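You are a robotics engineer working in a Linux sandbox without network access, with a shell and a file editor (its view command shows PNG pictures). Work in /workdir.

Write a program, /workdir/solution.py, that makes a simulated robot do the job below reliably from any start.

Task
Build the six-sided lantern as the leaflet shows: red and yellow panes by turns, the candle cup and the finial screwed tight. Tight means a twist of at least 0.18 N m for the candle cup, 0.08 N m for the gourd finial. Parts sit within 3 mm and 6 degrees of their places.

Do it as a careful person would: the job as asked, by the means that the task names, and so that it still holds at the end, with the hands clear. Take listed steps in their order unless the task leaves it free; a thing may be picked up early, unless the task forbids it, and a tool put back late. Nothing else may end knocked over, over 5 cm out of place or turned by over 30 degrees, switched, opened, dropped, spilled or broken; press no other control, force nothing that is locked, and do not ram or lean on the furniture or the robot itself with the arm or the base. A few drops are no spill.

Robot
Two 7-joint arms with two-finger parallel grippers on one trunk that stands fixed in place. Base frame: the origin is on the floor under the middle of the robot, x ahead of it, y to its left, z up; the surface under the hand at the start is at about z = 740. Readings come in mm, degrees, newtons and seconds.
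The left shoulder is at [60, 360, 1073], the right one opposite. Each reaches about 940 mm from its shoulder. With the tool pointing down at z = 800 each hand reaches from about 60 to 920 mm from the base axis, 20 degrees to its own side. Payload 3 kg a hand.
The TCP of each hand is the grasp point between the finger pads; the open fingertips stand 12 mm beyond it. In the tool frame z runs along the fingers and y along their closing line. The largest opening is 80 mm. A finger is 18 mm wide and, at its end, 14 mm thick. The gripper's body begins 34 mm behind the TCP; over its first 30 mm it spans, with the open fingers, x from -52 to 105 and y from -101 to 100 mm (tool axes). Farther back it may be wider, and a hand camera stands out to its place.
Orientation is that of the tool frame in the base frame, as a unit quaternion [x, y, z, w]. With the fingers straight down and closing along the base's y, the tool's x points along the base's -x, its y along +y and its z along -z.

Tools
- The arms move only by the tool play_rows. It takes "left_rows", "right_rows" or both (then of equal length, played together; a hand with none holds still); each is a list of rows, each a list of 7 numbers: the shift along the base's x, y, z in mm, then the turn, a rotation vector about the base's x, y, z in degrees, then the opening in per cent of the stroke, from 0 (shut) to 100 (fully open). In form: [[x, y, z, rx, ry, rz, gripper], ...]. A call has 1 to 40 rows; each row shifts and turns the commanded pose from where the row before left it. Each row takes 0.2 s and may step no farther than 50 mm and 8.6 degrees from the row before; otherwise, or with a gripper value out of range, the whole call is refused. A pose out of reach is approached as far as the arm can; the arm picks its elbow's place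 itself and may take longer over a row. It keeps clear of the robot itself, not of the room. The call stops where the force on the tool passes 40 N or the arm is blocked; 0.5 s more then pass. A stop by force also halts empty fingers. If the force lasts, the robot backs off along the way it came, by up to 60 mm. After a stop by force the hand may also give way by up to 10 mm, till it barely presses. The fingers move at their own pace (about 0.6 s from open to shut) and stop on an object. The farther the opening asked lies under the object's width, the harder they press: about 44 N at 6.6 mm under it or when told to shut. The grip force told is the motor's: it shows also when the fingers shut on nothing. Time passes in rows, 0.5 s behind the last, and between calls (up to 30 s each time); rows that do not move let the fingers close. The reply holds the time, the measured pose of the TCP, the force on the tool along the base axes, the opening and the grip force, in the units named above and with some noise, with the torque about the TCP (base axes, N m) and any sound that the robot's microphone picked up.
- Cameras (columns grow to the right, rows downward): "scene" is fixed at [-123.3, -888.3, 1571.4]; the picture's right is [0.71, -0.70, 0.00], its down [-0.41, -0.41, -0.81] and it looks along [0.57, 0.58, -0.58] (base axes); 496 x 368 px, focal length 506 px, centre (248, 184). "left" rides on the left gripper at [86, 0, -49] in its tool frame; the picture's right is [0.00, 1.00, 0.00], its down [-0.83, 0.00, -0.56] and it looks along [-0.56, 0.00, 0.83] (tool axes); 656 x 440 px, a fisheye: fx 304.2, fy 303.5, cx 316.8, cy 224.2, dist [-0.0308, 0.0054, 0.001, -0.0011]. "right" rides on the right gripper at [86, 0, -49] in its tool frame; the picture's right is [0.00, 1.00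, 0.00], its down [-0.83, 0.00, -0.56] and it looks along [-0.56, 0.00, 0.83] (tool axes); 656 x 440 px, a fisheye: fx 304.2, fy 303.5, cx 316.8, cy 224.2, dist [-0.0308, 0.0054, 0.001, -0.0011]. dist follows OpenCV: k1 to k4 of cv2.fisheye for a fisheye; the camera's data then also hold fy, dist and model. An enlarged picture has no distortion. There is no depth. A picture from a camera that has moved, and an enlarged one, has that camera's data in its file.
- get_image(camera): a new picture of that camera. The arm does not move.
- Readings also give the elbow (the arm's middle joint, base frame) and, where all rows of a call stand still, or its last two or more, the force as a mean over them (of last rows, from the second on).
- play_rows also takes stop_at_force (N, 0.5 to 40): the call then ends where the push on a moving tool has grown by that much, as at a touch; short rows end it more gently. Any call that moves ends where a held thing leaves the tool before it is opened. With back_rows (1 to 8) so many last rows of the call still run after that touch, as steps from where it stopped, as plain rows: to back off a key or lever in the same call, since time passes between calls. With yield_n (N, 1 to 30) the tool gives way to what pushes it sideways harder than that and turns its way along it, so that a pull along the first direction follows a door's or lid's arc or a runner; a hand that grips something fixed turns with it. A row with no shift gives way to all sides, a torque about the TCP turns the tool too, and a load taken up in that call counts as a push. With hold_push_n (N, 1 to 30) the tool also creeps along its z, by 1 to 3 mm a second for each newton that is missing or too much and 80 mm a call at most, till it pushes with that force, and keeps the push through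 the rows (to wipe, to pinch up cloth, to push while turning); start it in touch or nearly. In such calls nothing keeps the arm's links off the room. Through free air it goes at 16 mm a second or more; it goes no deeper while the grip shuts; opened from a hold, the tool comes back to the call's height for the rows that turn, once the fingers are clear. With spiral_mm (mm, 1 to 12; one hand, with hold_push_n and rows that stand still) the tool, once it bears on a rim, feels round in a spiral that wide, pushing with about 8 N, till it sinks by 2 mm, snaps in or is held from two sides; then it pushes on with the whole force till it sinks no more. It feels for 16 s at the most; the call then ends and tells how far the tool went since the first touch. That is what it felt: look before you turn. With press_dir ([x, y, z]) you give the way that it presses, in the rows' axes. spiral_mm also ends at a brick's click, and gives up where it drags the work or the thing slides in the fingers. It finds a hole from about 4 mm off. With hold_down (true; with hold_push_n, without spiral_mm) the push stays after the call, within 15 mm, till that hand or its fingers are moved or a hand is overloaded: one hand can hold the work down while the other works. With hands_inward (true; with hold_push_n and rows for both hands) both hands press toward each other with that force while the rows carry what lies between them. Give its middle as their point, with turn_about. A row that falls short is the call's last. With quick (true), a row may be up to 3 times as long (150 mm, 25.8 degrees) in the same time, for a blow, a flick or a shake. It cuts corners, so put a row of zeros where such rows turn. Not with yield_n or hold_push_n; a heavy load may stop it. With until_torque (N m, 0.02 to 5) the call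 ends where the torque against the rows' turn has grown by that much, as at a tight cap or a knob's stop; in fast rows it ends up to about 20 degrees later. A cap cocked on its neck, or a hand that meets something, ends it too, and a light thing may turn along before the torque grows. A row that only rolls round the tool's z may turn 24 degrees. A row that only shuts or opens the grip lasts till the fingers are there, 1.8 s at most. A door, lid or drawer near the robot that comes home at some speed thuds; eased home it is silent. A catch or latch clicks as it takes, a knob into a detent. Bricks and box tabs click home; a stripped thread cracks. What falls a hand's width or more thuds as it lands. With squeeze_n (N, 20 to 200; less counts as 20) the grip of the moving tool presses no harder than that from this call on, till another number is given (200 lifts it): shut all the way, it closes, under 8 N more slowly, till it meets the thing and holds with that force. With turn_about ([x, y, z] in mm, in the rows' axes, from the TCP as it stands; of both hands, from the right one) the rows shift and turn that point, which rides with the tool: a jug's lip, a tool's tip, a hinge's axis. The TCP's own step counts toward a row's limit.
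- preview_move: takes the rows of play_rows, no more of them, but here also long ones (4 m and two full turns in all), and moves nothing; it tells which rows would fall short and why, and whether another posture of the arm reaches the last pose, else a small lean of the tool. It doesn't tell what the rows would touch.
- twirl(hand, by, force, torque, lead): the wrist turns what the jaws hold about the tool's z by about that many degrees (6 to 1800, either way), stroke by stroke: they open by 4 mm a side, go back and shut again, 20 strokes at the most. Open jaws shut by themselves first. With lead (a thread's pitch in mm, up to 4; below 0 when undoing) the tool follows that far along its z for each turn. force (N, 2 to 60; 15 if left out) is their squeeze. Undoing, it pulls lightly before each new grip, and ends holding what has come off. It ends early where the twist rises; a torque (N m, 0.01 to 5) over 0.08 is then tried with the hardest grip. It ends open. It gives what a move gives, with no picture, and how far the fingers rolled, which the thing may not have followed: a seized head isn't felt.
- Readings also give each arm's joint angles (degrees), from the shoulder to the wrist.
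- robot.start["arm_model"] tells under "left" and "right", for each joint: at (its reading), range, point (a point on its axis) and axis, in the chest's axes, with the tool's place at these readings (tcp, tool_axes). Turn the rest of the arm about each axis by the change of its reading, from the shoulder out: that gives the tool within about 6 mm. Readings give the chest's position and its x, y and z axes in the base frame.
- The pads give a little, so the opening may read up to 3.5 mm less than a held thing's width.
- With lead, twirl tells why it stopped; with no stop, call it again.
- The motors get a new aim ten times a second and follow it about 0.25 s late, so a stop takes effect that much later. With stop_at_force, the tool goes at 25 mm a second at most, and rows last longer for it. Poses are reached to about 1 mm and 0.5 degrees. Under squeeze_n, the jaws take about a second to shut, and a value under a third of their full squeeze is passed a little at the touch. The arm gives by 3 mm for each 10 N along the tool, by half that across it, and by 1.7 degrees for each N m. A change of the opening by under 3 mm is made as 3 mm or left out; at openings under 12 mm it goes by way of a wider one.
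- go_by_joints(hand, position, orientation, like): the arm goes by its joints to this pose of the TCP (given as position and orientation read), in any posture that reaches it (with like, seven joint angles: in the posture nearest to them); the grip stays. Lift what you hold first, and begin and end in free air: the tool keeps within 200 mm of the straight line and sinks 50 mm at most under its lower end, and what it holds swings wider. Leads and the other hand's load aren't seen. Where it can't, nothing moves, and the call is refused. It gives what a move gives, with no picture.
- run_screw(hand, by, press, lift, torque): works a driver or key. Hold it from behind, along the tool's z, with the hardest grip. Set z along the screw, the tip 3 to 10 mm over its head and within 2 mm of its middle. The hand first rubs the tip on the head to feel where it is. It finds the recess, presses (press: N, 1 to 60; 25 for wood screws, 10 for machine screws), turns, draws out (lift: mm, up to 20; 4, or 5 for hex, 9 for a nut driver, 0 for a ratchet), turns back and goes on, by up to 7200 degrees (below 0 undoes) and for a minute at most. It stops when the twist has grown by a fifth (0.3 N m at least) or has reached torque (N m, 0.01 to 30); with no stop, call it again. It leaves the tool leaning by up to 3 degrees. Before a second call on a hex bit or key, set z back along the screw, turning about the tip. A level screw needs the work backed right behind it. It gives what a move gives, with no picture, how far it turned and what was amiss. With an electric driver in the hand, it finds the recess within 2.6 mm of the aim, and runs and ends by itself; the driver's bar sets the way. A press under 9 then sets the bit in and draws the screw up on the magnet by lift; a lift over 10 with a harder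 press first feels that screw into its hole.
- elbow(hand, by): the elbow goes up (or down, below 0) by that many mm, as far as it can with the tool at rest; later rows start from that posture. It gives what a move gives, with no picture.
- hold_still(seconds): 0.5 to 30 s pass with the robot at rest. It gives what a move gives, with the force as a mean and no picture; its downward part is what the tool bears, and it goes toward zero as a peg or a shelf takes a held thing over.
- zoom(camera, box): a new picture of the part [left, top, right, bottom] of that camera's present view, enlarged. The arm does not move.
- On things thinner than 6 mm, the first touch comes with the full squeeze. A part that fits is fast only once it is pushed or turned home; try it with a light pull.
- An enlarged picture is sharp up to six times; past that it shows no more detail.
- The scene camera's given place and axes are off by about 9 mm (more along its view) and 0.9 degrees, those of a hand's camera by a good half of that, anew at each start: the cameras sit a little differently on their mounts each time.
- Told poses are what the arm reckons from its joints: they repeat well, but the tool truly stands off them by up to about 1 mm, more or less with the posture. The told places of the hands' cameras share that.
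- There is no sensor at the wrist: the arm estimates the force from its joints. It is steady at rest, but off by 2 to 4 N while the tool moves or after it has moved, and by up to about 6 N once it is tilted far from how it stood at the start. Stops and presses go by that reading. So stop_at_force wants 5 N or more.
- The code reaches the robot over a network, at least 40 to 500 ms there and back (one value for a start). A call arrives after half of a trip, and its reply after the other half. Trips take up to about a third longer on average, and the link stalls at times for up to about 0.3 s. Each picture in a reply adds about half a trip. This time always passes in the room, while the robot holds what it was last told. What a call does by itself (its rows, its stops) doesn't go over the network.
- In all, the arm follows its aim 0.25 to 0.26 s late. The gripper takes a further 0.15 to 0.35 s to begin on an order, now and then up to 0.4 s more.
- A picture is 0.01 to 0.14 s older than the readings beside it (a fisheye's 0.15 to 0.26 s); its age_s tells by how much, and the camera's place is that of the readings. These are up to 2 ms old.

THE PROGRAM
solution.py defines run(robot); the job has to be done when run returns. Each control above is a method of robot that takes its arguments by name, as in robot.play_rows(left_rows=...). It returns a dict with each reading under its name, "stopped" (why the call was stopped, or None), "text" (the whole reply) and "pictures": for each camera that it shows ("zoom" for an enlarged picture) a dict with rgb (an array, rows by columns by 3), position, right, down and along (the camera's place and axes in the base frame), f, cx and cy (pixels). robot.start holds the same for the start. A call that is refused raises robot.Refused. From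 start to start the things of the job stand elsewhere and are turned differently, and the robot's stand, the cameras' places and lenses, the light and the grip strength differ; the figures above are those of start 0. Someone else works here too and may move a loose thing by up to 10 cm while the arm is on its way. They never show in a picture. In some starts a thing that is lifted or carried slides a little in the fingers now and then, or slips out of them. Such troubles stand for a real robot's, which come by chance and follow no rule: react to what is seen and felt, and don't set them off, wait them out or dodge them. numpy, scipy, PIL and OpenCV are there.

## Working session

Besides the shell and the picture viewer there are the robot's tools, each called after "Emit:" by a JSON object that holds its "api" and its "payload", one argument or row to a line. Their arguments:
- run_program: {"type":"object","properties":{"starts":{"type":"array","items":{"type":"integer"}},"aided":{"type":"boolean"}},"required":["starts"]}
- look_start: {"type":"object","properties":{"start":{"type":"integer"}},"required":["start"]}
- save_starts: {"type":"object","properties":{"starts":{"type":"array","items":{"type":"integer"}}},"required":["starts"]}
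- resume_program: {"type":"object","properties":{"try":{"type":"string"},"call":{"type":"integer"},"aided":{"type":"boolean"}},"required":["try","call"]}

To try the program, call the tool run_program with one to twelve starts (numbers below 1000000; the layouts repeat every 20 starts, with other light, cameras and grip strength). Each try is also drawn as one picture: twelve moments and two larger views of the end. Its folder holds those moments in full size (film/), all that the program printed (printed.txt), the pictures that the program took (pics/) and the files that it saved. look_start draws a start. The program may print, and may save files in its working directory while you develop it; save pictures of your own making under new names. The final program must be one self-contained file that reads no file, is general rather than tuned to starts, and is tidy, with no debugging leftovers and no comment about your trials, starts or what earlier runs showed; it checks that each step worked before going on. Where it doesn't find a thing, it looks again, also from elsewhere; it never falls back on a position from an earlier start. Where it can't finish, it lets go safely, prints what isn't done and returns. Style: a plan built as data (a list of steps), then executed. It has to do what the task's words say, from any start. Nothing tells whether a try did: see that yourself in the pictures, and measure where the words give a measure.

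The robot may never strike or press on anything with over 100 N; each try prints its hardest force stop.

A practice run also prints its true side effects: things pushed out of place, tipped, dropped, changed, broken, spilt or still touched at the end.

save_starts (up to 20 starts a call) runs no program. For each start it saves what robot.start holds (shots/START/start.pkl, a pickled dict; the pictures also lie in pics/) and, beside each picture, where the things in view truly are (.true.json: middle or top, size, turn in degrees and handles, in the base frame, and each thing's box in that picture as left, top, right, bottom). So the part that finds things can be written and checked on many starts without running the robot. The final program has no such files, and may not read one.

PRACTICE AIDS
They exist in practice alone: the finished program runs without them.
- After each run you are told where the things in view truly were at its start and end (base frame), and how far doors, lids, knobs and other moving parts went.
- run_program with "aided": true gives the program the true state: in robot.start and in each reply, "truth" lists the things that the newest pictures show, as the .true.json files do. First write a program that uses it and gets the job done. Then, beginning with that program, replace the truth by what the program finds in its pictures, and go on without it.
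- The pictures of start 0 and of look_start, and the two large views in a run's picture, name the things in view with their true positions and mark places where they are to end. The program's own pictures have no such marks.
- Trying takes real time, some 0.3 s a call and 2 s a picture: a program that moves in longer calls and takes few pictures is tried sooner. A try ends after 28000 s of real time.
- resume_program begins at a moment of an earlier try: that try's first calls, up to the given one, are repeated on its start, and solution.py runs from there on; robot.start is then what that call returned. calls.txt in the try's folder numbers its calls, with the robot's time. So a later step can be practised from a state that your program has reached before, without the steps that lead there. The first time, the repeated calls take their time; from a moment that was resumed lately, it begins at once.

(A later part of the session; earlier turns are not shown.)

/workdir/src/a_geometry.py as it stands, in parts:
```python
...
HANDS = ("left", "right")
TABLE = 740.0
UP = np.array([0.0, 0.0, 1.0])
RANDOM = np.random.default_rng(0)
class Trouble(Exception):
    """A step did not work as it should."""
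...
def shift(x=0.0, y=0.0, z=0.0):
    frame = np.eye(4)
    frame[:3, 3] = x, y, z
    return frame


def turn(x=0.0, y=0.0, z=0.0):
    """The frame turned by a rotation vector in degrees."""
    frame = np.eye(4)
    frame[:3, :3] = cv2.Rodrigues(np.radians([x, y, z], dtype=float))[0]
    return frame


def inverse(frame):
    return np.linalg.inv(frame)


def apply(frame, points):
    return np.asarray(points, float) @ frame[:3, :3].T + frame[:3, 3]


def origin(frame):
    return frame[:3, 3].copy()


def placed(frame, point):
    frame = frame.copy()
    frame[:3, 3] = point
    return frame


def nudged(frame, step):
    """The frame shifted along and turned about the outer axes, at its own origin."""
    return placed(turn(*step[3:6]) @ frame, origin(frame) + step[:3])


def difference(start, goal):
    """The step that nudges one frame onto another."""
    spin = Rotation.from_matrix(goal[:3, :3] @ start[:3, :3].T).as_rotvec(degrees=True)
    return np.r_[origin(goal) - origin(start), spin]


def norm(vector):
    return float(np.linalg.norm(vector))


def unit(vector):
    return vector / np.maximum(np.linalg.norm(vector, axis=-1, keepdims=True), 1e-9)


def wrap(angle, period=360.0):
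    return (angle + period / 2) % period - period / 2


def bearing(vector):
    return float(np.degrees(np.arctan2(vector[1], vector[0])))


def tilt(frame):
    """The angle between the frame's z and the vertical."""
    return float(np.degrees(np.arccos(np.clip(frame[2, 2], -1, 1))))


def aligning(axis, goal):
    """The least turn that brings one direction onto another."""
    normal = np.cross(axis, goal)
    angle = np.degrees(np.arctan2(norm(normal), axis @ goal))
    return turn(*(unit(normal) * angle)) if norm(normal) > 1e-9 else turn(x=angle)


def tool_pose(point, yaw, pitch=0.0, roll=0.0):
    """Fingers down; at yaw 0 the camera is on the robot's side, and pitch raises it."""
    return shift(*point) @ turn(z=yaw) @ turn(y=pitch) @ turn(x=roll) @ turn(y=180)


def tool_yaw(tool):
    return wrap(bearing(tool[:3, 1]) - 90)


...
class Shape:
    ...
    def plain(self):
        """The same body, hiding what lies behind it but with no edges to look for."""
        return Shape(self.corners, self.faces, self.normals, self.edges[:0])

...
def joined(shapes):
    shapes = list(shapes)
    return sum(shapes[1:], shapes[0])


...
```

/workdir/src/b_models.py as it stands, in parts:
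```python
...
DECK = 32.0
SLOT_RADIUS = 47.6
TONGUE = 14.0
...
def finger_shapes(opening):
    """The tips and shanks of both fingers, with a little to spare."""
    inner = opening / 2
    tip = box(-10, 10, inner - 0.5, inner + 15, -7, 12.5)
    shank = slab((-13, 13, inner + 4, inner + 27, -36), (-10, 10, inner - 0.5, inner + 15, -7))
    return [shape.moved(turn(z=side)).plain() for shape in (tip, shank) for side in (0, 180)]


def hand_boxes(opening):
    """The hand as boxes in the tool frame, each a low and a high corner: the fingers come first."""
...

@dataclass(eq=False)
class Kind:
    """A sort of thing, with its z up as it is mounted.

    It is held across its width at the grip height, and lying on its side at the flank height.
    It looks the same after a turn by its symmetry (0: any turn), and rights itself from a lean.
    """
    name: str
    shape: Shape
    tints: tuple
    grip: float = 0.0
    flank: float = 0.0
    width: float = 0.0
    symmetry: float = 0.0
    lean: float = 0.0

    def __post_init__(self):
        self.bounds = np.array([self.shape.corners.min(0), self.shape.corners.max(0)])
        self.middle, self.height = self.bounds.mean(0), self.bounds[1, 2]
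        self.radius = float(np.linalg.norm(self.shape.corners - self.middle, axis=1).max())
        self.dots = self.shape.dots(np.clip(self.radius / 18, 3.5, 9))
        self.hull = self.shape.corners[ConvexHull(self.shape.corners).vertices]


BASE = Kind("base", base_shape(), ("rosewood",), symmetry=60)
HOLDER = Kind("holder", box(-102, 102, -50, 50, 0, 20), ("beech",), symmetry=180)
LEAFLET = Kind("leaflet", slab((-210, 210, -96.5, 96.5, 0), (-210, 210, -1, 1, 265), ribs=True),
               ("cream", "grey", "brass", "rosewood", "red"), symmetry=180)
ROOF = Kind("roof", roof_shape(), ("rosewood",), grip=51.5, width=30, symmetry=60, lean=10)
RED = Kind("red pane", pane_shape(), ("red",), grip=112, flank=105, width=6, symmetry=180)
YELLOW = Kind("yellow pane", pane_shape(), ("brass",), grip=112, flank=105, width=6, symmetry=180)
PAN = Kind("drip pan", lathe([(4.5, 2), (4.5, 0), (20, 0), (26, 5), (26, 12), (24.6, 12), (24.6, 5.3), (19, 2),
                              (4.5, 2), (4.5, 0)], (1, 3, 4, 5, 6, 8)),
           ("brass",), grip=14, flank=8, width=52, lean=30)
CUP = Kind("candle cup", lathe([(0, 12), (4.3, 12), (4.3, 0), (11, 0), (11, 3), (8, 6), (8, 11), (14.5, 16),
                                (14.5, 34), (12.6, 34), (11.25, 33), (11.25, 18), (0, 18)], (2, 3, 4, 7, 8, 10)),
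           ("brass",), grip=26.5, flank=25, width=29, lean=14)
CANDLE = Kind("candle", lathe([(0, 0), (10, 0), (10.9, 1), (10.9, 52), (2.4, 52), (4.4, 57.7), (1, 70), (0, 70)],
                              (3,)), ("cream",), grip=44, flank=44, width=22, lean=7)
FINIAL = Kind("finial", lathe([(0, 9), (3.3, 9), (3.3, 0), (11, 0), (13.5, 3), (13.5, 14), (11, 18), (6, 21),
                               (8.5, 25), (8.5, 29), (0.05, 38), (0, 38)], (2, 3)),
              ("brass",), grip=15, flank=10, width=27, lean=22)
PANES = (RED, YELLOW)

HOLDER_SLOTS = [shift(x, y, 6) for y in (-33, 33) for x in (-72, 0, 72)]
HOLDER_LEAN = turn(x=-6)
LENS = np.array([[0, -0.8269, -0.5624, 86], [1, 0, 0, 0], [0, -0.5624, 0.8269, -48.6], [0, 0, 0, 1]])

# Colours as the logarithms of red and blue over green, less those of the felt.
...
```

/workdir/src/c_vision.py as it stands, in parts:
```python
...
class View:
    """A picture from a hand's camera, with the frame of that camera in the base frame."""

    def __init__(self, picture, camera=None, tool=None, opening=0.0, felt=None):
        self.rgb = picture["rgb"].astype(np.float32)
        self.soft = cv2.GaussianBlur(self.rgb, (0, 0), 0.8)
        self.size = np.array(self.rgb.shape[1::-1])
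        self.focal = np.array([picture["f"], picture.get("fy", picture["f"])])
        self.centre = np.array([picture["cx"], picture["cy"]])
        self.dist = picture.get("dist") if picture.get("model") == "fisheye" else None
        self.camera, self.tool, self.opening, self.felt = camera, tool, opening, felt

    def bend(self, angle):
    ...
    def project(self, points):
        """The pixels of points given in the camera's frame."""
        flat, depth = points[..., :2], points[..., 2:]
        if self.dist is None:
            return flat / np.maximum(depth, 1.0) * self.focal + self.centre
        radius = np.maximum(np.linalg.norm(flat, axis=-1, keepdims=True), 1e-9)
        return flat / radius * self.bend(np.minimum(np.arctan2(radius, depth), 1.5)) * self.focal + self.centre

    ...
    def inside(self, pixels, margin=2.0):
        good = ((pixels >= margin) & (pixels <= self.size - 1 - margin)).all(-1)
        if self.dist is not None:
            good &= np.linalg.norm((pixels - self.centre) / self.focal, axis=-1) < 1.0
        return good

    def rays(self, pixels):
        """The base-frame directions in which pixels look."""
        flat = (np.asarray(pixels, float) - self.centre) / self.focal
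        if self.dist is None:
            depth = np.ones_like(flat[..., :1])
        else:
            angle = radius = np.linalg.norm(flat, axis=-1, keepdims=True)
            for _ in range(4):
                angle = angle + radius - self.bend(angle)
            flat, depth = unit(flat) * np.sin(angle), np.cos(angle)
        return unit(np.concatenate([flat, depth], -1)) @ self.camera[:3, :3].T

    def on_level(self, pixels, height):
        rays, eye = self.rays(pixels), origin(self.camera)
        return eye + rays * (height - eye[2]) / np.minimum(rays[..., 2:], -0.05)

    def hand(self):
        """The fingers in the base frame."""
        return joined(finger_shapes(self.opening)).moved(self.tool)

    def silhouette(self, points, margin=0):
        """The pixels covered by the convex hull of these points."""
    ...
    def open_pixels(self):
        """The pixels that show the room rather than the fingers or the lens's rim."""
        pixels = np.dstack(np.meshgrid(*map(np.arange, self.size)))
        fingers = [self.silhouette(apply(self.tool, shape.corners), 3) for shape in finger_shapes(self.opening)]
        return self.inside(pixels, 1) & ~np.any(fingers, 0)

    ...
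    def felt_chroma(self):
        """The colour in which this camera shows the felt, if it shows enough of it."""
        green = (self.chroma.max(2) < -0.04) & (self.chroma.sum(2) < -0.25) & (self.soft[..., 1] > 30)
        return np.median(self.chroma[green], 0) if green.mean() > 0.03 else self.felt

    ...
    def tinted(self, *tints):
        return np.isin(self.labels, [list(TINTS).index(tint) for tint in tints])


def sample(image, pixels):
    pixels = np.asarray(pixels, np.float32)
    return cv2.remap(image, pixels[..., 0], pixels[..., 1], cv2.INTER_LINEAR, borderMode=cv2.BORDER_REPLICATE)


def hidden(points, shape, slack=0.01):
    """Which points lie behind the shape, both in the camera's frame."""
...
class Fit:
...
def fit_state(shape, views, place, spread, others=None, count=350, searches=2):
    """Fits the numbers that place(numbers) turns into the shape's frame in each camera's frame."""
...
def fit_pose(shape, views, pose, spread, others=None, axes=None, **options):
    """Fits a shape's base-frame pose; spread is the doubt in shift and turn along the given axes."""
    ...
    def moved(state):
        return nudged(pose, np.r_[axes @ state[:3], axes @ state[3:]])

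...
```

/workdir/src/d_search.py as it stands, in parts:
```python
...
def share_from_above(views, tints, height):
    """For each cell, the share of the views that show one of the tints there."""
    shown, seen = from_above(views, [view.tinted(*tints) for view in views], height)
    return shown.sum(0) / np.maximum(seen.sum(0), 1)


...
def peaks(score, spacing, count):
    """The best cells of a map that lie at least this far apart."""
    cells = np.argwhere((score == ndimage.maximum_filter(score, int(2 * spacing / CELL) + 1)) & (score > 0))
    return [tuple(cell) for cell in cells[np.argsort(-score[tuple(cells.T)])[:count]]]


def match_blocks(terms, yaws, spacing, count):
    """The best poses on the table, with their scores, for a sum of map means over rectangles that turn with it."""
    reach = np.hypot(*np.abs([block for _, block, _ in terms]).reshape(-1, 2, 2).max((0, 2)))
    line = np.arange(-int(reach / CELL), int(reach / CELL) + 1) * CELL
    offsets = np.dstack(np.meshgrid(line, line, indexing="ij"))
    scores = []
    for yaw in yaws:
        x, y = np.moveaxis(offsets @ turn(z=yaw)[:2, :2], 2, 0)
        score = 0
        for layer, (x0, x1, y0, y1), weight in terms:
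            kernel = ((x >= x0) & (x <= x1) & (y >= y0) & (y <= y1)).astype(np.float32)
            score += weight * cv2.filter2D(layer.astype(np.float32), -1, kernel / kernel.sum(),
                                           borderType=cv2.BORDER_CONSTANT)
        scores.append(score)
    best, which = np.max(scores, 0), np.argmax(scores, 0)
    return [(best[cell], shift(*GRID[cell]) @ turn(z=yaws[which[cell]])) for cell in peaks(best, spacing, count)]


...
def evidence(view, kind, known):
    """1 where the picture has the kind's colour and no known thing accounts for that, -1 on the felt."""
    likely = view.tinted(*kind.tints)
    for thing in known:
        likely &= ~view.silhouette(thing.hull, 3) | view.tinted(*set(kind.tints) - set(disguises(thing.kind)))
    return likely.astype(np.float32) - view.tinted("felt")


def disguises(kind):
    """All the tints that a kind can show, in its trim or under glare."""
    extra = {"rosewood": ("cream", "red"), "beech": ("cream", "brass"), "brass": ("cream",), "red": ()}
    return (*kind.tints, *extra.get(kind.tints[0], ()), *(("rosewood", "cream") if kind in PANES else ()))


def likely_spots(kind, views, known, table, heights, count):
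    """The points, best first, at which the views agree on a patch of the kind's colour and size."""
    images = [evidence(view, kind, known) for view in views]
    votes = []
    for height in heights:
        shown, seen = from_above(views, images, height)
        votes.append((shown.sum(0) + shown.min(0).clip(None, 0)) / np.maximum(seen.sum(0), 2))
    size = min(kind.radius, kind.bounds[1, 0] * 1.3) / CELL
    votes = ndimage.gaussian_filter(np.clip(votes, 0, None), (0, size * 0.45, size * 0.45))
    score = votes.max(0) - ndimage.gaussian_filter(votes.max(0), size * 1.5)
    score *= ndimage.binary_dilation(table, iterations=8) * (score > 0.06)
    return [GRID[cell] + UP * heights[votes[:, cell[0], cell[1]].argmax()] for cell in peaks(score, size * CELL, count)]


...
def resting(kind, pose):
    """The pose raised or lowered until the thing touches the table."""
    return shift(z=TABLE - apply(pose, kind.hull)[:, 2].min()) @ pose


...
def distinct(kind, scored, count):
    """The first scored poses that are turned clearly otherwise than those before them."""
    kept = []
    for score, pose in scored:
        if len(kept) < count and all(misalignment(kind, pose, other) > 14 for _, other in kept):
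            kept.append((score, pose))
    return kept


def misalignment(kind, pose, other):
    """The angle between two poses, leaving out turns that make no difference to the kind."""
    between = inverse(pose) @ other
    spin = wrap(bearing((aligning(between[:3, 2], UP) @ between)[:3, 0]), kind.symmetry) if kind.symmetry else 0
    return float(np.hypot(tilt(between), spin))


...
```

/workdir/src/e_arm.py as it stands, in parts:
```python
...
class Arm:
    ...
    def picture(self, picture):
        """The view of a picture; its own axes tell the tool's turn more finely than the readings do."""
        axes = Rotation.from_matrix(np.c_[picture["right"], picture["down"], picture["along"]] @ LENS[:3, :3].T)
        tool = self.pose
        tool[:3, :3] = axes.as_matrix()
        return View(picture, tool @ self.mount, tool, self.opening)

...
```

View /tmp/m.png

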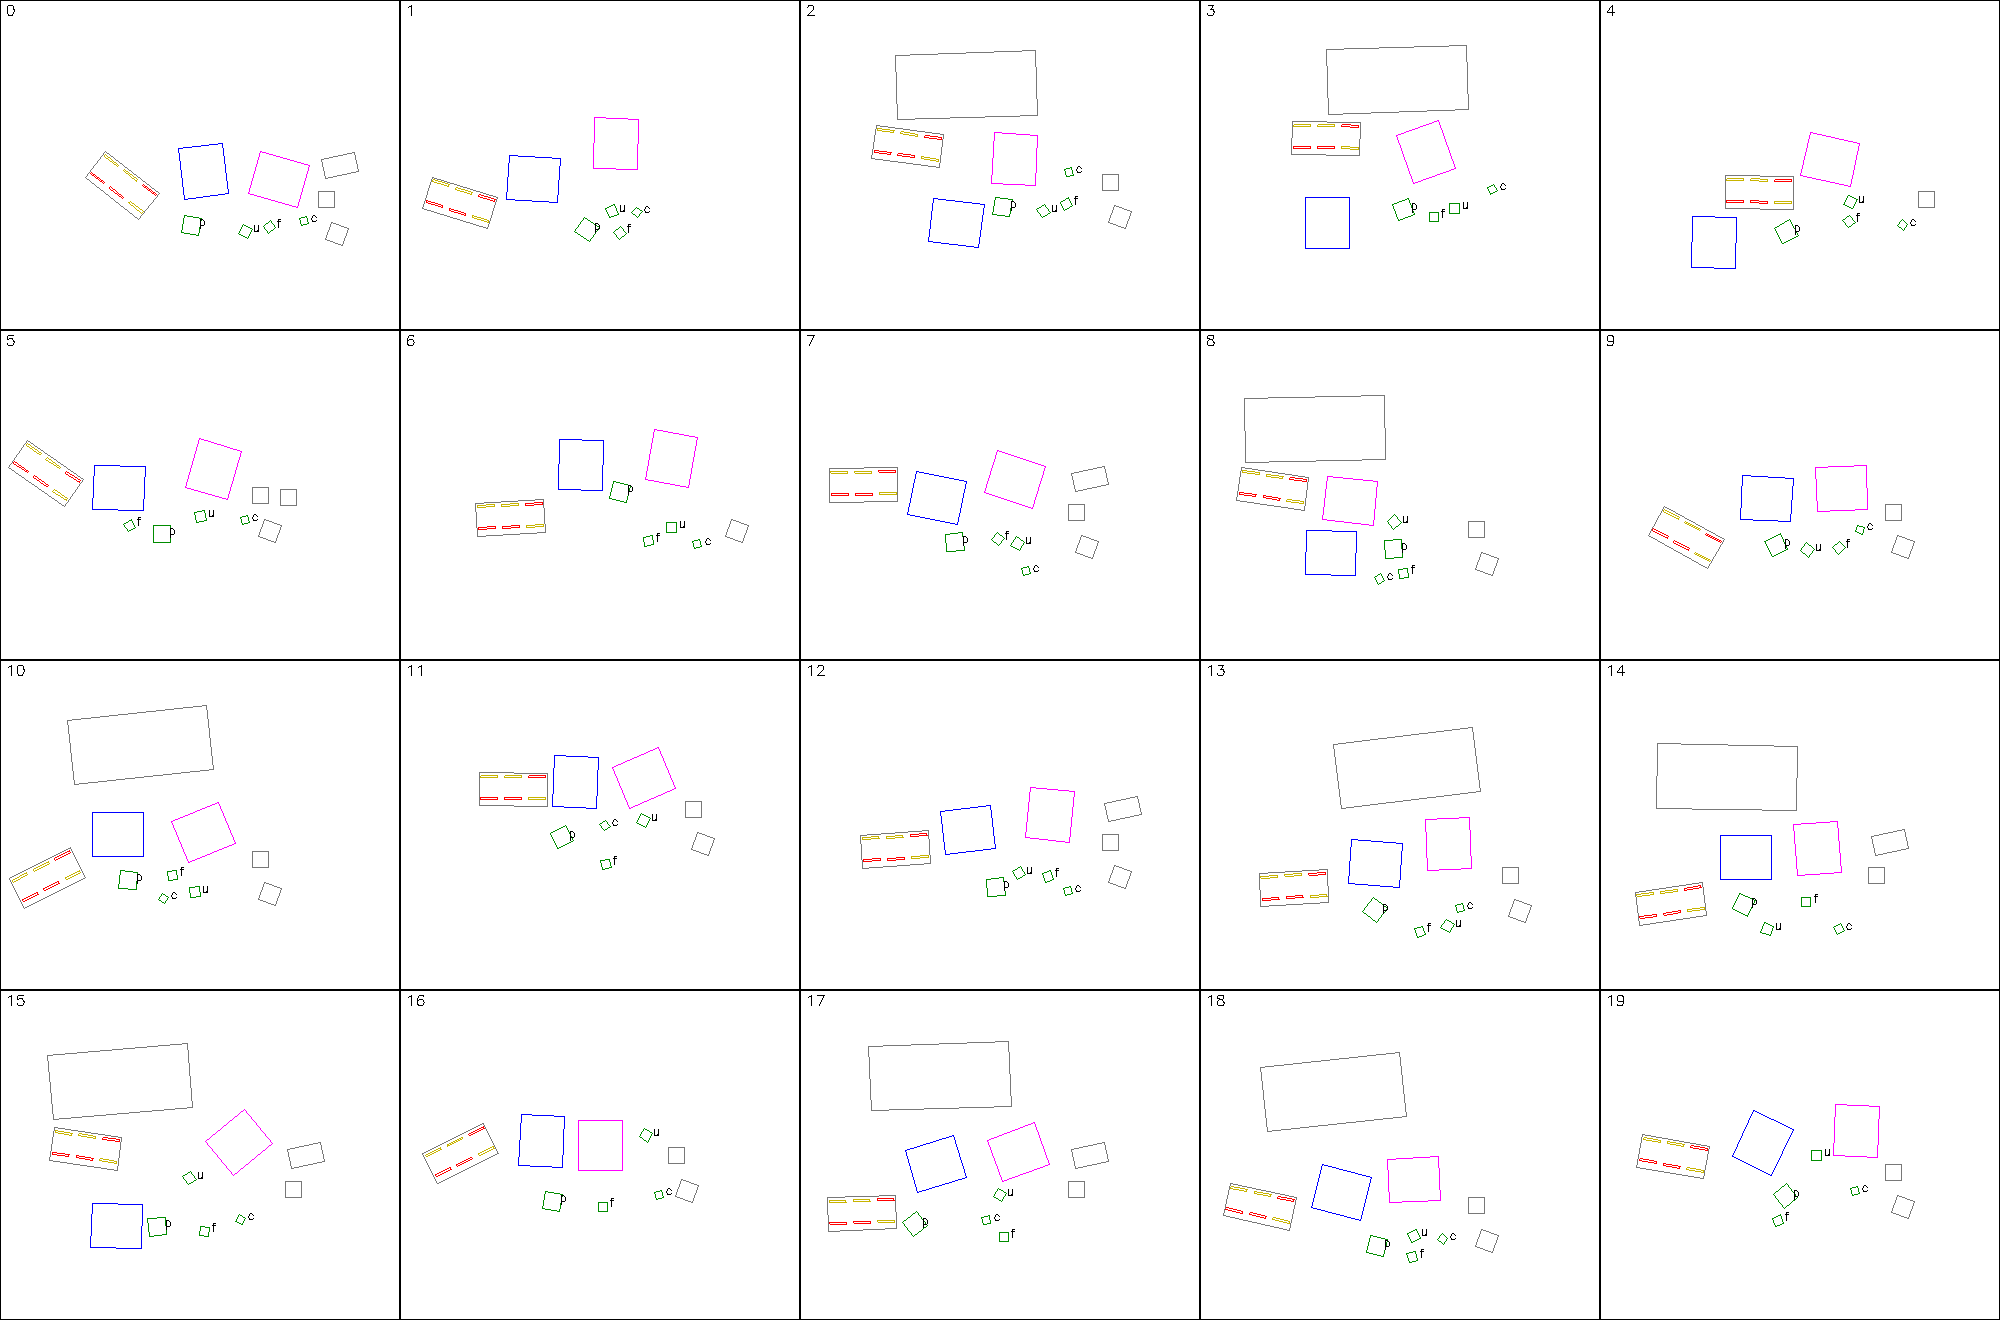

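```bash
cd /workdir; mkdir -p old; cp -r src old/src_ctx2
python - <<'E'
import re
p='src/b_models.py'; s=open(p).read()
i=s.index('@dataclass(eq=False)\nclass Thing')
s=s[:i]+'''@dataclass(eq=False)
class Seat:
    """Where a kind of part goes, in the frame of its host.

    It goes in by the depth, the last of which may be a thread that is tightened to the twist (N m).
    While the host is looked at, the part waits that far aside from its way in.
    """
    kind: Kind
    host: Kind
    frame: np.ndarray
    depth: float
    thread: float = 0.0
    twist: float = 0.0
    aside: float = 0.0


class Thing:
    """A thing whose pose counts from its host, a thing or an arm, if it has one; it is None while unknown."""

    def __init__(self, kind, pose=None, host=None):
        self.kind, self.seat, self.last_pose = kind, None, None
        self.local, self.host = pose, host

    @property
    def pose(self):
        if self.host is None:
            return self.local
        return None if self.host.pose is None else self.host.pose @ self.local

    def put(self, pose, host=None, seat=None):
        self.local, self.host, self.seat = inverse(host.pose) @ pose if host else pose, host, seat

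    def forget(self):
        if self.pose is not None:
            self.last_pose = self.pose
            self.put(None)

    def rides_on(self, host):
        return self.host is host or (isinstance(self.host, Thing) and self.host.rides_on(host))

    @property
    def middle(self):
        return apply(self.pose, self.kind.middle)

    @property
    def hull(self):
        return apply(self.pose, self.kind.hull)
'''
s=s.replace('''HOLDER_SLOTS = [shift(x, y, 6) for y in (-33, 33) for x in (-72, 0, 72)]
HOLDER_LEAN = turn(x=-6)
''','''HOLDER_SLOTS = [shift(x, y, 6) for y in (-33, 33) for x in (-72, 0, 72)]
HOLDER_LEAN = turn(x=-6)
PITCH = 1.5
''')
s=s.replace('grip=14, flank=8, width=52, lean=30','grip=14, flank=8, width=52, lean=102')
s=s.replace('grip=15, flank=10, width=27, lean=22','grip=15, flank=11, width=27, lean=22')
open(p,'w').write(s)

p='src/c_vision.py'; s=open(p).read()
s=s.replace('''    """A picture from a hand's camera, with the frame of that camera in the base frame."""

    def __init__(self, picture, camera=None, tool=None, opening=0.0, felt=None):
''','''    """A picture from a hand's camera; near holds the shapes of the fingers and their load in the tool frame."""

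    def __init__(self, picture, tool, mount, near=(), felt=None):
''')
s=s.replace('''        self.camera, self.tool, self.opening, self.felt = camera, tool, opening, felt
''','''        self.tool, self.camera, self.near, self.felt = tool, tool @ mount, near, felt
''')
s=s.replace('''    def on_level(self, pixels, height):
        rays, eye = self.rays(pixels), origin(self.camera)
        return eye + rays * (height - eye[2]) / np.minimum(rays[..., 2:], -0.05)

''','')
i=s.index('    def rays(self, pixels):'); j=s.index('    def hand(self):')
s=s[:i]+s[j:]
s=s.replace('''        """The fingers in the base frame."""
        return joined(finger_shapes(self.opening)).moved(self.tool)''','''        """The fingers and their load in the base frame."""
        return joined(self.near).moved(self.tool).plain()''')
s=s.replace('''        """The pixels that show the room rather than the fingers or the lens's rim."""''','''        """The pixels that show the room rather than the hand or the lens's rim."""''')
s=s.replace('''        fingers = [self.silhouette(apply(self.tool, shape.corners), 3) for shape in finger_shapes(self.opening)]
        return self.inside(pixels, 1) & ~np.any(fingers, 0)''','''        hand = [self.silhouette(apply(self.tool, shape.corners), 3) for shape in self.near]
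        return self.inside(pixels, 1) & ~np.any(hand, 0)''')
s=s.replace('''    return [shape.moved(turn(z=side)).plain() for''','''    return [shape.moved(turn(z=side)) for''')
open(p,'w').write(s)
E
cat > src/d_world.py <<'E'


# ------------------------------------------------------------------ the table

CELL = 4.0
GRID = np.stack(np.meshgrid(np.arange(180, 1220, CELL), np.arange(-860, 560, CELL), [TABLE], indexing="ij"), -1)[:, :, 0]
CLUTTER_HEIGHT = 66.0


def from_above(views, images, height=0.0):
    """The views' images laid on the grid at a height over the table, and where each view sees it."""
    pixels = [view.pixels(GRID + height * UP) for view in views]
    seen = np.array([view.inside(at) & (sample(view.open_pixels.astype(np.float32), at) > 0.99)
                     for view, at in zip(views, pixels)])
    return np.array([sample(image.astype(np.float32), at) for image, at in zip(images, pixels)]) * seen, seen


def bare_felt(views):
    """The cells that some view shows to be bare."""
    return from_above(views, [view.tinted("felt") for view in views])[0].max(0) > 0.8


def covered(points):
    """The cells under the convex hull of these points."""
    cells = np.rint((points[:, :2] - GRID[0, 0, :2]) / CELL).astype(np.int32)[:, ::-1].copy()
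    return cv2.fillConvexPoly(np.zeros(GRID.shape[:2], np.uint8), cv2.convexHull(cells), 1) > 0


def headroom(frame, boxes):
    """How high the lowest corner of some boxes lies over the table."""
    return float((boxes * frame[2, :3]).min(1).sum(1).min() + frame[2, 3] - TABLE)


def clearance(points, frame, boxes, enough=25.0):
    """The least distance between points and boxes that are given in a frame."""
    local = apply(inverse(frame), points)
    local = local[((local > boxes.min((0, 1)) - enough) & (local < boxes.max((0, 1)) + enough)).all(1), None]
    outside = np.maximum(boxes[:, 0] - local, local - boxes[:, 1]).clip(0)
    return float(np.sqrt((outside ** 2).sum(2).min(initial=enough ** 2)))


class World:
    """What is known of the table: its felt, the things on it, and the clutter that has no model."""

    def __init__(self):
        self.things = [Thing(kind) for kind in (BASE, ROOF, HOLDER, PAN, CUP, FINIAL, CANDLE)]
        self.table = self.clutter = self.seen = np.zeros(GRID.shape[:2], bool)

    def all(self, *kinds):
        return [thing for thing in self.things if thing.kind in kinds]

    def the(self, kind):
        return self.all(kind)[0]

    def riders(self, host):
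        return [thing for thing in self.things if thing.rides_on(host)]

    def seated(self, seat):
        return next((thing for thing in self.things if thing.seat is seat), None)

    def standing(self, *but):
        """The things whose place is known and that no hand carries."""
        def carried(thing):
            return carried(thing.host) if isinstance(thing.host, Thing) else thing.host is not None
        return [thing for thing in self.things if thing.pose is not None and not carried(thing) and thing not in but]

    def assembly(self, host):
        """A thing's shape with all that sits on it; only the holder's panes add edges to look for."""
        shapes = [self.assembly(thing).moved(thing.local) for thing in self.things if thing.host is host]
        return joined([host.kind.shape] + [shape if host.kind is HOLDER else shape.plain() for shape in shapes])

    def obstacles(self, *but):
        """Points on everything that the hand has to keep off."""
        cells = GRID[::2, ::2][self.clutter[::2, ::2]]
        columns = [cells + UP * height for height in np.arange(CLUTTER_HEIGHT, 0, -16)]
        return np.vstack(columns + [apply(thing.pose, thing.kind.dots) for thing in self.standing(*but)])

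    def map_table(self, views):
        patches, _ = ndimage.label(ndimage.binary_opening(bare_felt(views), iterations=2))
        felt = np.isin(patches, np.flatnonzero(np.bincount(patches[patches > 0], minlength=1) > 400))
        if not felt.any():
            raise Trouble("the table is not in sight")
        corners = cv2.boxPoints(cv2.minAreaRect(GRID[felt][:, :2].astype(np.float32)))
        self.table = covered(corners)

    def map_clutter(self, views):
        strange = [~np.any([view.tinted("felt")] + [view.silhouette(thing.hull, 3) for thing in self.standing()], 0)
                   for view in views]
        shown, seen = from_above(views, strange)
        self.clutter = ndimage.binary_opening((shown.max(0) > 0.5) & self.table & ~bare_felt(views), iterations=2)
        self.seen = seen.any(0)

    def free_spots(self, radius, *but):
        """Points of the felt with that much room, each with its distance from the nearest thing."""
        taken = np.any([self.clutter] + [covered(thing.hull) for thing in self.standing(*but)], 0)
        room, rim = (ndimage.distance_transform_edt(np.pad(cells, 1))[1:-1:5, 1:-1:5] * CELL
                     for cells in (~taken, self.table & self.seen))
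        good = (room > radius + 12) & (rim > radius + 5)
        return list(zip(GRID[::5, ::5][good], np.minimum(room, rim + 40)[good]))
E
cat > src/e_search.py <<'E'


# ------------------------------------------------------------------ finding things

def share_from_above(views, tints, height):
    """For each cell, the share of the views that show one of the tints there."""
    shown, seen = from_above(views, [view.tinted(*tints) for view in views], height)
    return shown.sum(0) / np.maximum(seen.sum(0), 1)


def peaks(score, spacing, count):
    """The best cells of a map that lie at least this far apart."""
    cells = np.argwhere((score == ndimage.maximum_filter(score, int(2 * spacing / CELL) + 1)) & (score > 0))
    return [tuple(cell) for cell in cells[np.argsort(-score[tuple(cells.T)])[:count]]]


def match_blocks(terms, yaws, spacing, count):
    """The best poses on the table, with their scores, for a sum of map means over rectangles that turn with it."""
    reach = np.hypot(*np.abs([block for _, block, _ in terms]).reshape(-1, 2, 2).max((0, 2)))
    line = np.arange(-int(reach / CELL), int(reach / CELL) + 1) * CELL
    offsets = np.dstack(np.meshgrid(line, line, indexing="ij"))
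    scores = []
    for yaw in yaws:
        x, y = np.moveaxis(offsets @ turn(z=yaw)[:2, :2], 2, 0)
        score = 0
        for layer, (x0, x1, y0, y1), weight in terms:
            kernel = ((x >= x0) & (x <= x1) & (y >= y0) & (y <= y1)).astype(np.float32)
            score += weight * cv2.filter2D(layer.astype(np.float32), -1, kernel / kernel.sum(),
                                           borderType=cv2.BORDER_CONSTANT)
        scores.append(score)
    best, which = np.max(scores, 0), np.argmax(scores, 0)
    return [(best[cell], shift(*GRID[cell]) @ turn(z=yaws[which[cell]])) for cell in peaks(best, spacing, count)]


def find_leaflets(views, world):
    """The leaflets' poses, by the long straight foot of their printed sides, which face the robot."""
    bare = bare_felt(views) & world.table
    paper = share_from_above(views, ("cream", "grey"), 0) * (world.table & ~bare)
    terms = [(paper, (-205, 205, -94, -30), 1.0), (bare, (-205, 205, -94, -80), -2.0),
             (bare, (-205, 205, -115, -99), 0.7), (bare, (-235, -215, -94, -30), 0.25),
             (bare, (215, 235, -94, -30), 0.25)]
    return [pose for score, pose in match_blocks(terms, np.arange(-126, -53, 3.0), 300, 2) if score > 0.95]


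def find_holder(views, world):
    """Fits the holder by its footprint and the edges of the panes that lean in it."""
    bare, rack = bare_felt(views) & world.table, world.assembly(world.the(HOLDER))
    wood = share_from_above(views, ("beech", "red", "rosewood"), 15) * (world.table & ~bare)
    terms = [(wood, (-100, 100, -48, 48), 1.0), (bare, (-100, 100, -48, 48), -3.0),
             (bare, (-100, 100, -68, -53), 0.3), (bare, (-100, 100, 53, 68), 0.3),
             (bare, (-118, -105, -48, 48), 0.2), (bare, (105, 118, -48, 48), 0.2)]
    fits = [fit_pose(rack, views, pose @ turn(z=side), (6, 6, 0, 0, 0, 2.5), count=200)
            for _, pose in match_blocks(terms, np.arange(-180, 0, 5.0), 100, 3) for side in (0, 180)]
    return max(fits, key=lambda fit: fit.support, default=Fit(np.zeros(6), 0.0, 0))


def redness(pane, views, world):
    """From 1, where all that shows of a pane's window is red, to -1, where it is yellow."""
    window = apply(pane.pose, [(x, 0, z) for x in np.linspace(-16, 16, 7) for z in np.linspace(30, 106, 14)])
    others = joined(thing.kind.shape.moved(thing.pose) for thing in world.standing(pane))
    votes = []
    for view in views:
        to_camera, pixels = inverse(view.camera), view.pixels(window)
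        shows = view.inside(pixels) & ~hidden(apply(to_camera, window), (others + view.hand()).moved(to_camera))
        colour = view.tinted("red").astype(np.float32) - view.tinted("brass")
        votes += list(sample(colour, pixels[None])[0, shows])
    return float(np.sum(votes) / (np.abs(votes).sum() + 3))


def disguises(kind):
    """All the tints that a kind can show, in its trim or under glare."""
    extra = {"rosewood": ("cream", "red"), "beech": ("cream", "brass"), "brass": ("cream",)}
    return (*kind.tints, *extra.get(kind.tints[0], ()), *(("rosewood", "cream") if kind in PANES else ()))


def evidence(view, kind, world, others=0.0):
    """1 where the picture has the kind's colour and no known thing accounts for that, -1 on the felt.

    Other colours that nothing accounts for count as much as asked; all counts less beyond the felt's rim.
    """
    likely, strange = view.tinted(*kind.tints), view.open_pixels & ~view.tinted("felt")
    for thing in world.standing():
        free = ~view.silhouette(thing.hull, 3)
        likely &= free | view.tinted(*set(kind.tints) - set(disguises(thing.kind)))
        strange &= free
    on_table = view.silhouette(GRID[world.table & ~ndimage.binary_erosion(world.table)])
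    worth = np.where(on_table, np.maximum(likely, others * strange), likely * (0.9 if "brass" in kind.tints else 0.2))
    return (worth - view.tinted("felt")).astype(np.float32)


def likely_spots(kind, views, world, heights, count):
    """The points, best first, at which the views agree on a patch of the kind's colour and size."""
    images = [evidence(view, kind, world) for view in views]
    votes = []
    for height in heights:
        shown, seen = from_above(views, images, height)
        votes.append((shown.sum(0) + shown.min(0).clip(None, 0)) / np.maximum(seen.sum(0), 2))
    size = min(kind.radius, kind.bounds[1, 0] * 1.3) / CELL
    votes = ndimage.gaussian_filter(np.clip(votes, 0, None), (0, size * 0.45, size * 0.45))
    score = votes.max(0) - ndimage.gaussian_filter(votes.max(0), size * 1.5)
    score *= ndimage.binary_dilation(world.table, iterations=8) * (score > 0.06)
    return [GRID[cell] + UP * heights[votes[:, cell[0], cell[1]].argmax()] for cell in peaks(score, size * CELL, count)]


def around(point, radius):
    """Points on a ball."""
    return point + radius * unit(np.array(list(itertools.product((-1, -0.4, 0.4, 1), repeat=3))))


class Silhouettes:
    """What several views show of a kind around a point, to rate poses by."""

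    def __init__(self, kind, point, views, world):
        self.kind, self.views = kind, views
        ball = around(point, kind.radius * 1.15 + 8)
        self.images = [np.minimum(evidence(view, kind, world, 0.5), view.silhouette(ball))[::2, ::2].copy()
                       for view in views]
        self.masses = [image.clip(0).sum() for image in self.images]

    def overlap(self, pose):
        """How well the kind's outline at a pose matches them, up to 1."""
        points, total = apply(pose, self.kind.hull), 0.0
        for view, image, mass in zip(self.views, self.images, self.masses):
            corners = np.clip(view.pixels(points) / 2, -3000, 3000).astype(np.int32)
            mask = cv2.fillConvexPoly(np.zeros(image.shape, np.uint8), cv2.convexHull(corners), 1)
            area = cv2.countNonZero(mask)
            total += 2 * cv2.mean(image, mask)[0] * area / max(area + mass, 1)
        return total / len(self.views)


def resting(kind, pose):
    """The pose raised or lowered until the thing touches the table."""
    return shift(z=TABLE - apply(pose, kind.hull)[:, 2].min()) @ pose


def misalignment(kind, pose, other):
    """The angle between two poses, leaving out turns that make no difference to the kind."""
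    between = inverse(pose) @ other
    spin = wrap(bearing((aligning(between[:3, 2], UP) @ between)[:3, 0]), kind.symmetry) if kind.symmetry else 0
    return float(np.hypot(tilt(between), spin))


def distinct(kind, scored, count):
    """The first scored poses that are turned clearly otherwise than those before them."""
    kept = []
    for score, pose in scored:
        if len(kept) < count and all(misalignment(kind, pose, other) > 14 for _, other in kept):
            kept.append((score, pose))
    return kept


def refit(thing, pose, views, world, doubt, anyhow=False):
    """Fits a thing's edges from a pose on; unless it may be anyhow, it keeps its height and how it rests."""
    kind = thing.kind
    middle = shift(*kind.middle)
    rock = 2 * doubt if anyhow else 2.0 if tilt(pose) > 0.01 else 0.0
    spin = min(2 * doubt, 250 * doubt / kind.radius, 15) if kind.symmetry or rock else 0.0
    near = [other.kind.shape.moved(other.pose).plain() for other in world.standing(thing, *world.riders(thing))
            if norm(other.middle - apply(pose, kind.middle)) < other.kind.radius + kind.radius + 90]
    fit = fit_pose(world.assembly(thing).moved(inverse(middle)), views, pose @ middle,
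                   (doubt, doubt, doubt if anyhow else 0.4, rock, rock, spin), joined(near) if near else None,
                   searches=2 if doubt < 5 else 3)
    fit.pose = fit.pose @ inverse(middle)
    return fit


def recognise(thing, point, views, world, anyhow=False):
    """Fits a missing thing near a point: standing or lying on the table or, from two views, perched anyhow."""
    kind = thing.kind
    shown = Silhouettes(kind, point, views, world)
    ray = unit(point - origin(views[0].camera))
    freedom = np.ones(6) if anyhow else np.array([1, 1, 0, 0, 0, 1])
    rests = [0] if kind in (BASE, ROOF) else [90] if kind in PANES else [0, 180] if kind is PAN else [0, 90, 90, 90, 180]

    def seed():
        lean, spin = RANDOM.uniform(0, [180, 360]) if anyhow else (RANDOM.choice(rests), 0)
        pose = turn(z=RANDOM.uniform(0, 360)) @ turn(x=lean) @ turn(z=spin) @ shift(*-kind.middle)
        height = point[2] if anyhow else apply(resting(kind, pose), kind.middle)[2]
        return shift(*(point + ray * (height - point[2]) / ray[2])) @ pose

    def jittered(pose, scale):
        step = RANDOM.standard_normal(6) * scale * np.repeat([2 + kind.radius / 10, 12], 3) * freedom
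        pose = nudged(pose @ shift(*kind.middle), step) @ shift(*-kind.middle)
        pose = max(pose, resting(kind, pose), key=lambda frame: frame[2, 3])
        return shown.overlap(pose), pose

    def score(pair):
        return pair[0]

    trials = sorted((jittered(seed(), 1.0) for _ in range(1200 if anyhow else 150)), key=score, reverse=True)
    climbers = distinct(kind, trials, 10 if anyhow else 5)
    for scale in np.geomspace(1.0, 0.15, 90 if anyhow else 30):
        climbers = [max(pair, jittered(pair[1], scale), key=score) for pair in climbers]
    fits = [refit(thing, pose, views, world, 3.0 if anyhow else 2.0, anyhow)
            for overlap, pose in climbers if overlap > max(map(score, climbers)) - 0.15]
    for fit in fits:
        fit.support *= np.clip(shown.overlap(fit.pose) / 0.7, 0, 1.3)
    return max(fits, key=lambda fit: fit.support)
E
rm src/d_search.py src/e_arm.py
cat > src/f_arm.py <<'E'


# ------------------------------------------------------------------ arms

STILL = np.zeros(6)


class Arm:
    """One arm with its gripper and its camera."""

    def __init__(self, robot, side, readings, world):
        self.robot, self.side, self.readings, self.world = robot, side, readings, world
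        self.sign = 1 if side == "left" else -1
        self.shoulder = np.array(robot.start["chest position"]) + [60, 360 * self.sign, 0]
        self.mount, self.calibrated = LENS.copy(), False
        self.fisheye = View(robot.start["pictures"][side], self.pose, self.mount)
        self.felt = self.fisheye.felt_chroma()
        self.asked, self.aim = self.opening, self.pose

    def read(self, name):
        return self.readings[f"{self.side}_{name}"]

    @property
    def pose(self):
        frame = shift(*self.read("position"))
        frame[:3, :3] = Rotation.from_quat(self.read("orientation")).as_matrix()
        return frame

    @property
    def opening(self):
        return self.read("grip_width")

    @property
    def held(self):
        return next((thing for thing in self.world.things if thing.host is self), None)

    def load(self):
        """The shapes of what the hand carries, in the tool frame."""
        return [thing.kind.shape.moved(inverse(self.pose) @ thing.pose) for thing in self.world.riders(self)]

    def bulk(self):
        """The hand and its load as boxes in the tool frame."""
        load = [[shape.corners.min(0), shape.corners.max(0)] for shape in self.load()]
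        return np.array([*hand_boxes(self.opening), *load])

    def call(self, control, **arguments):
        try:
            reply = getattr(self.robot, control)(**arguments)
        except self.robot.Refused as refusal:
            raise Trouble(f"{control} was refused: {refusal}") from None
        self.readings.update({key: value for key, value in reply.items() if key.startswith(HANDS)})
        return reply

    # Reach

    def twist(self, tool):
        """The tool's yaw, counted so that the wrist can pass from any such value to any other."""
        middle = self.middle_yaw(origin(tool))
        return middle + wrap(tool_yaw(aligning(tool[:3, 2], -UP) @ tool) - middle)

    def middle_yaw(self, point):
        """The yaw at which the wrist is in the middle of its range."""
        return bearing(point - self.shoulder) - 45 * self.sign

    def slack(self, tool):
        """How far, roughly, a pose lies within the arm's reach and the wrist's range."""
        outward = unit((origin(tool) - self.shoulder) * [1, 1, 0])
        flange = origin(tool) - 207 * tool[:3, 2]
        wrist = flange - 88 * unit(outward - tool[:3, 2] * (outward @ tool[:3, 2]))
        stretch = norm(wrist - self.shoulder)
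        return min(715 - stretch, stretch - 230, 2 * (148 - abs(self.twist(tool) - self.middle_yaw(origin(tool)))))

    def between(self, start, goal, step, spin):
        """Poses on the straight way to the goal, the goal included."""
        yaws = [self.twist(tool) for tool in (start, goal)]
        leans = [difference(np.eye(4), inverse(tool_pose(origin(tool), yaw)) @ tool)[3:]
                 for tool, yaw in zip((start, goal), yaws)]
        way, swing = origin(goal) - origin(start), abs(yaws[1] - yaws[0]) + norm(leans[1] - leans[0])
        count = int(np.ceil(max(norm(way) / step, swing / spin, 1e-6)))
        return [tool_pose(origin(start) + way * share, yaws[0] + (yaws[1] - yaws[0]) * share)
                @ turn(*(leans[0] + (leans[1] - leans[0]) * share)) for share in np.arange(1, count + 1) / count]

    def steps(self, stations, step, spin):
        """The steps of the commanded pose through these stations, with a short rest at each."""
        poses = [self.aim]
        for station in stations:
            poses += self.between(poses[-1], station, step, spin) + [station]
        return [difference(a, b) for a, b in zip(poses, poses[1:])]

    def rows(self, steps):
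        opening = float(np.clip(self.asked / 0.8, 0, 100))
        return {f"{self.side}_rows": [[*map(float, np.round(step, 3)), opening] for step in steps]}

    def reaches(self, *stations):
        """Whether the arm can pass through these poses from where it is."""
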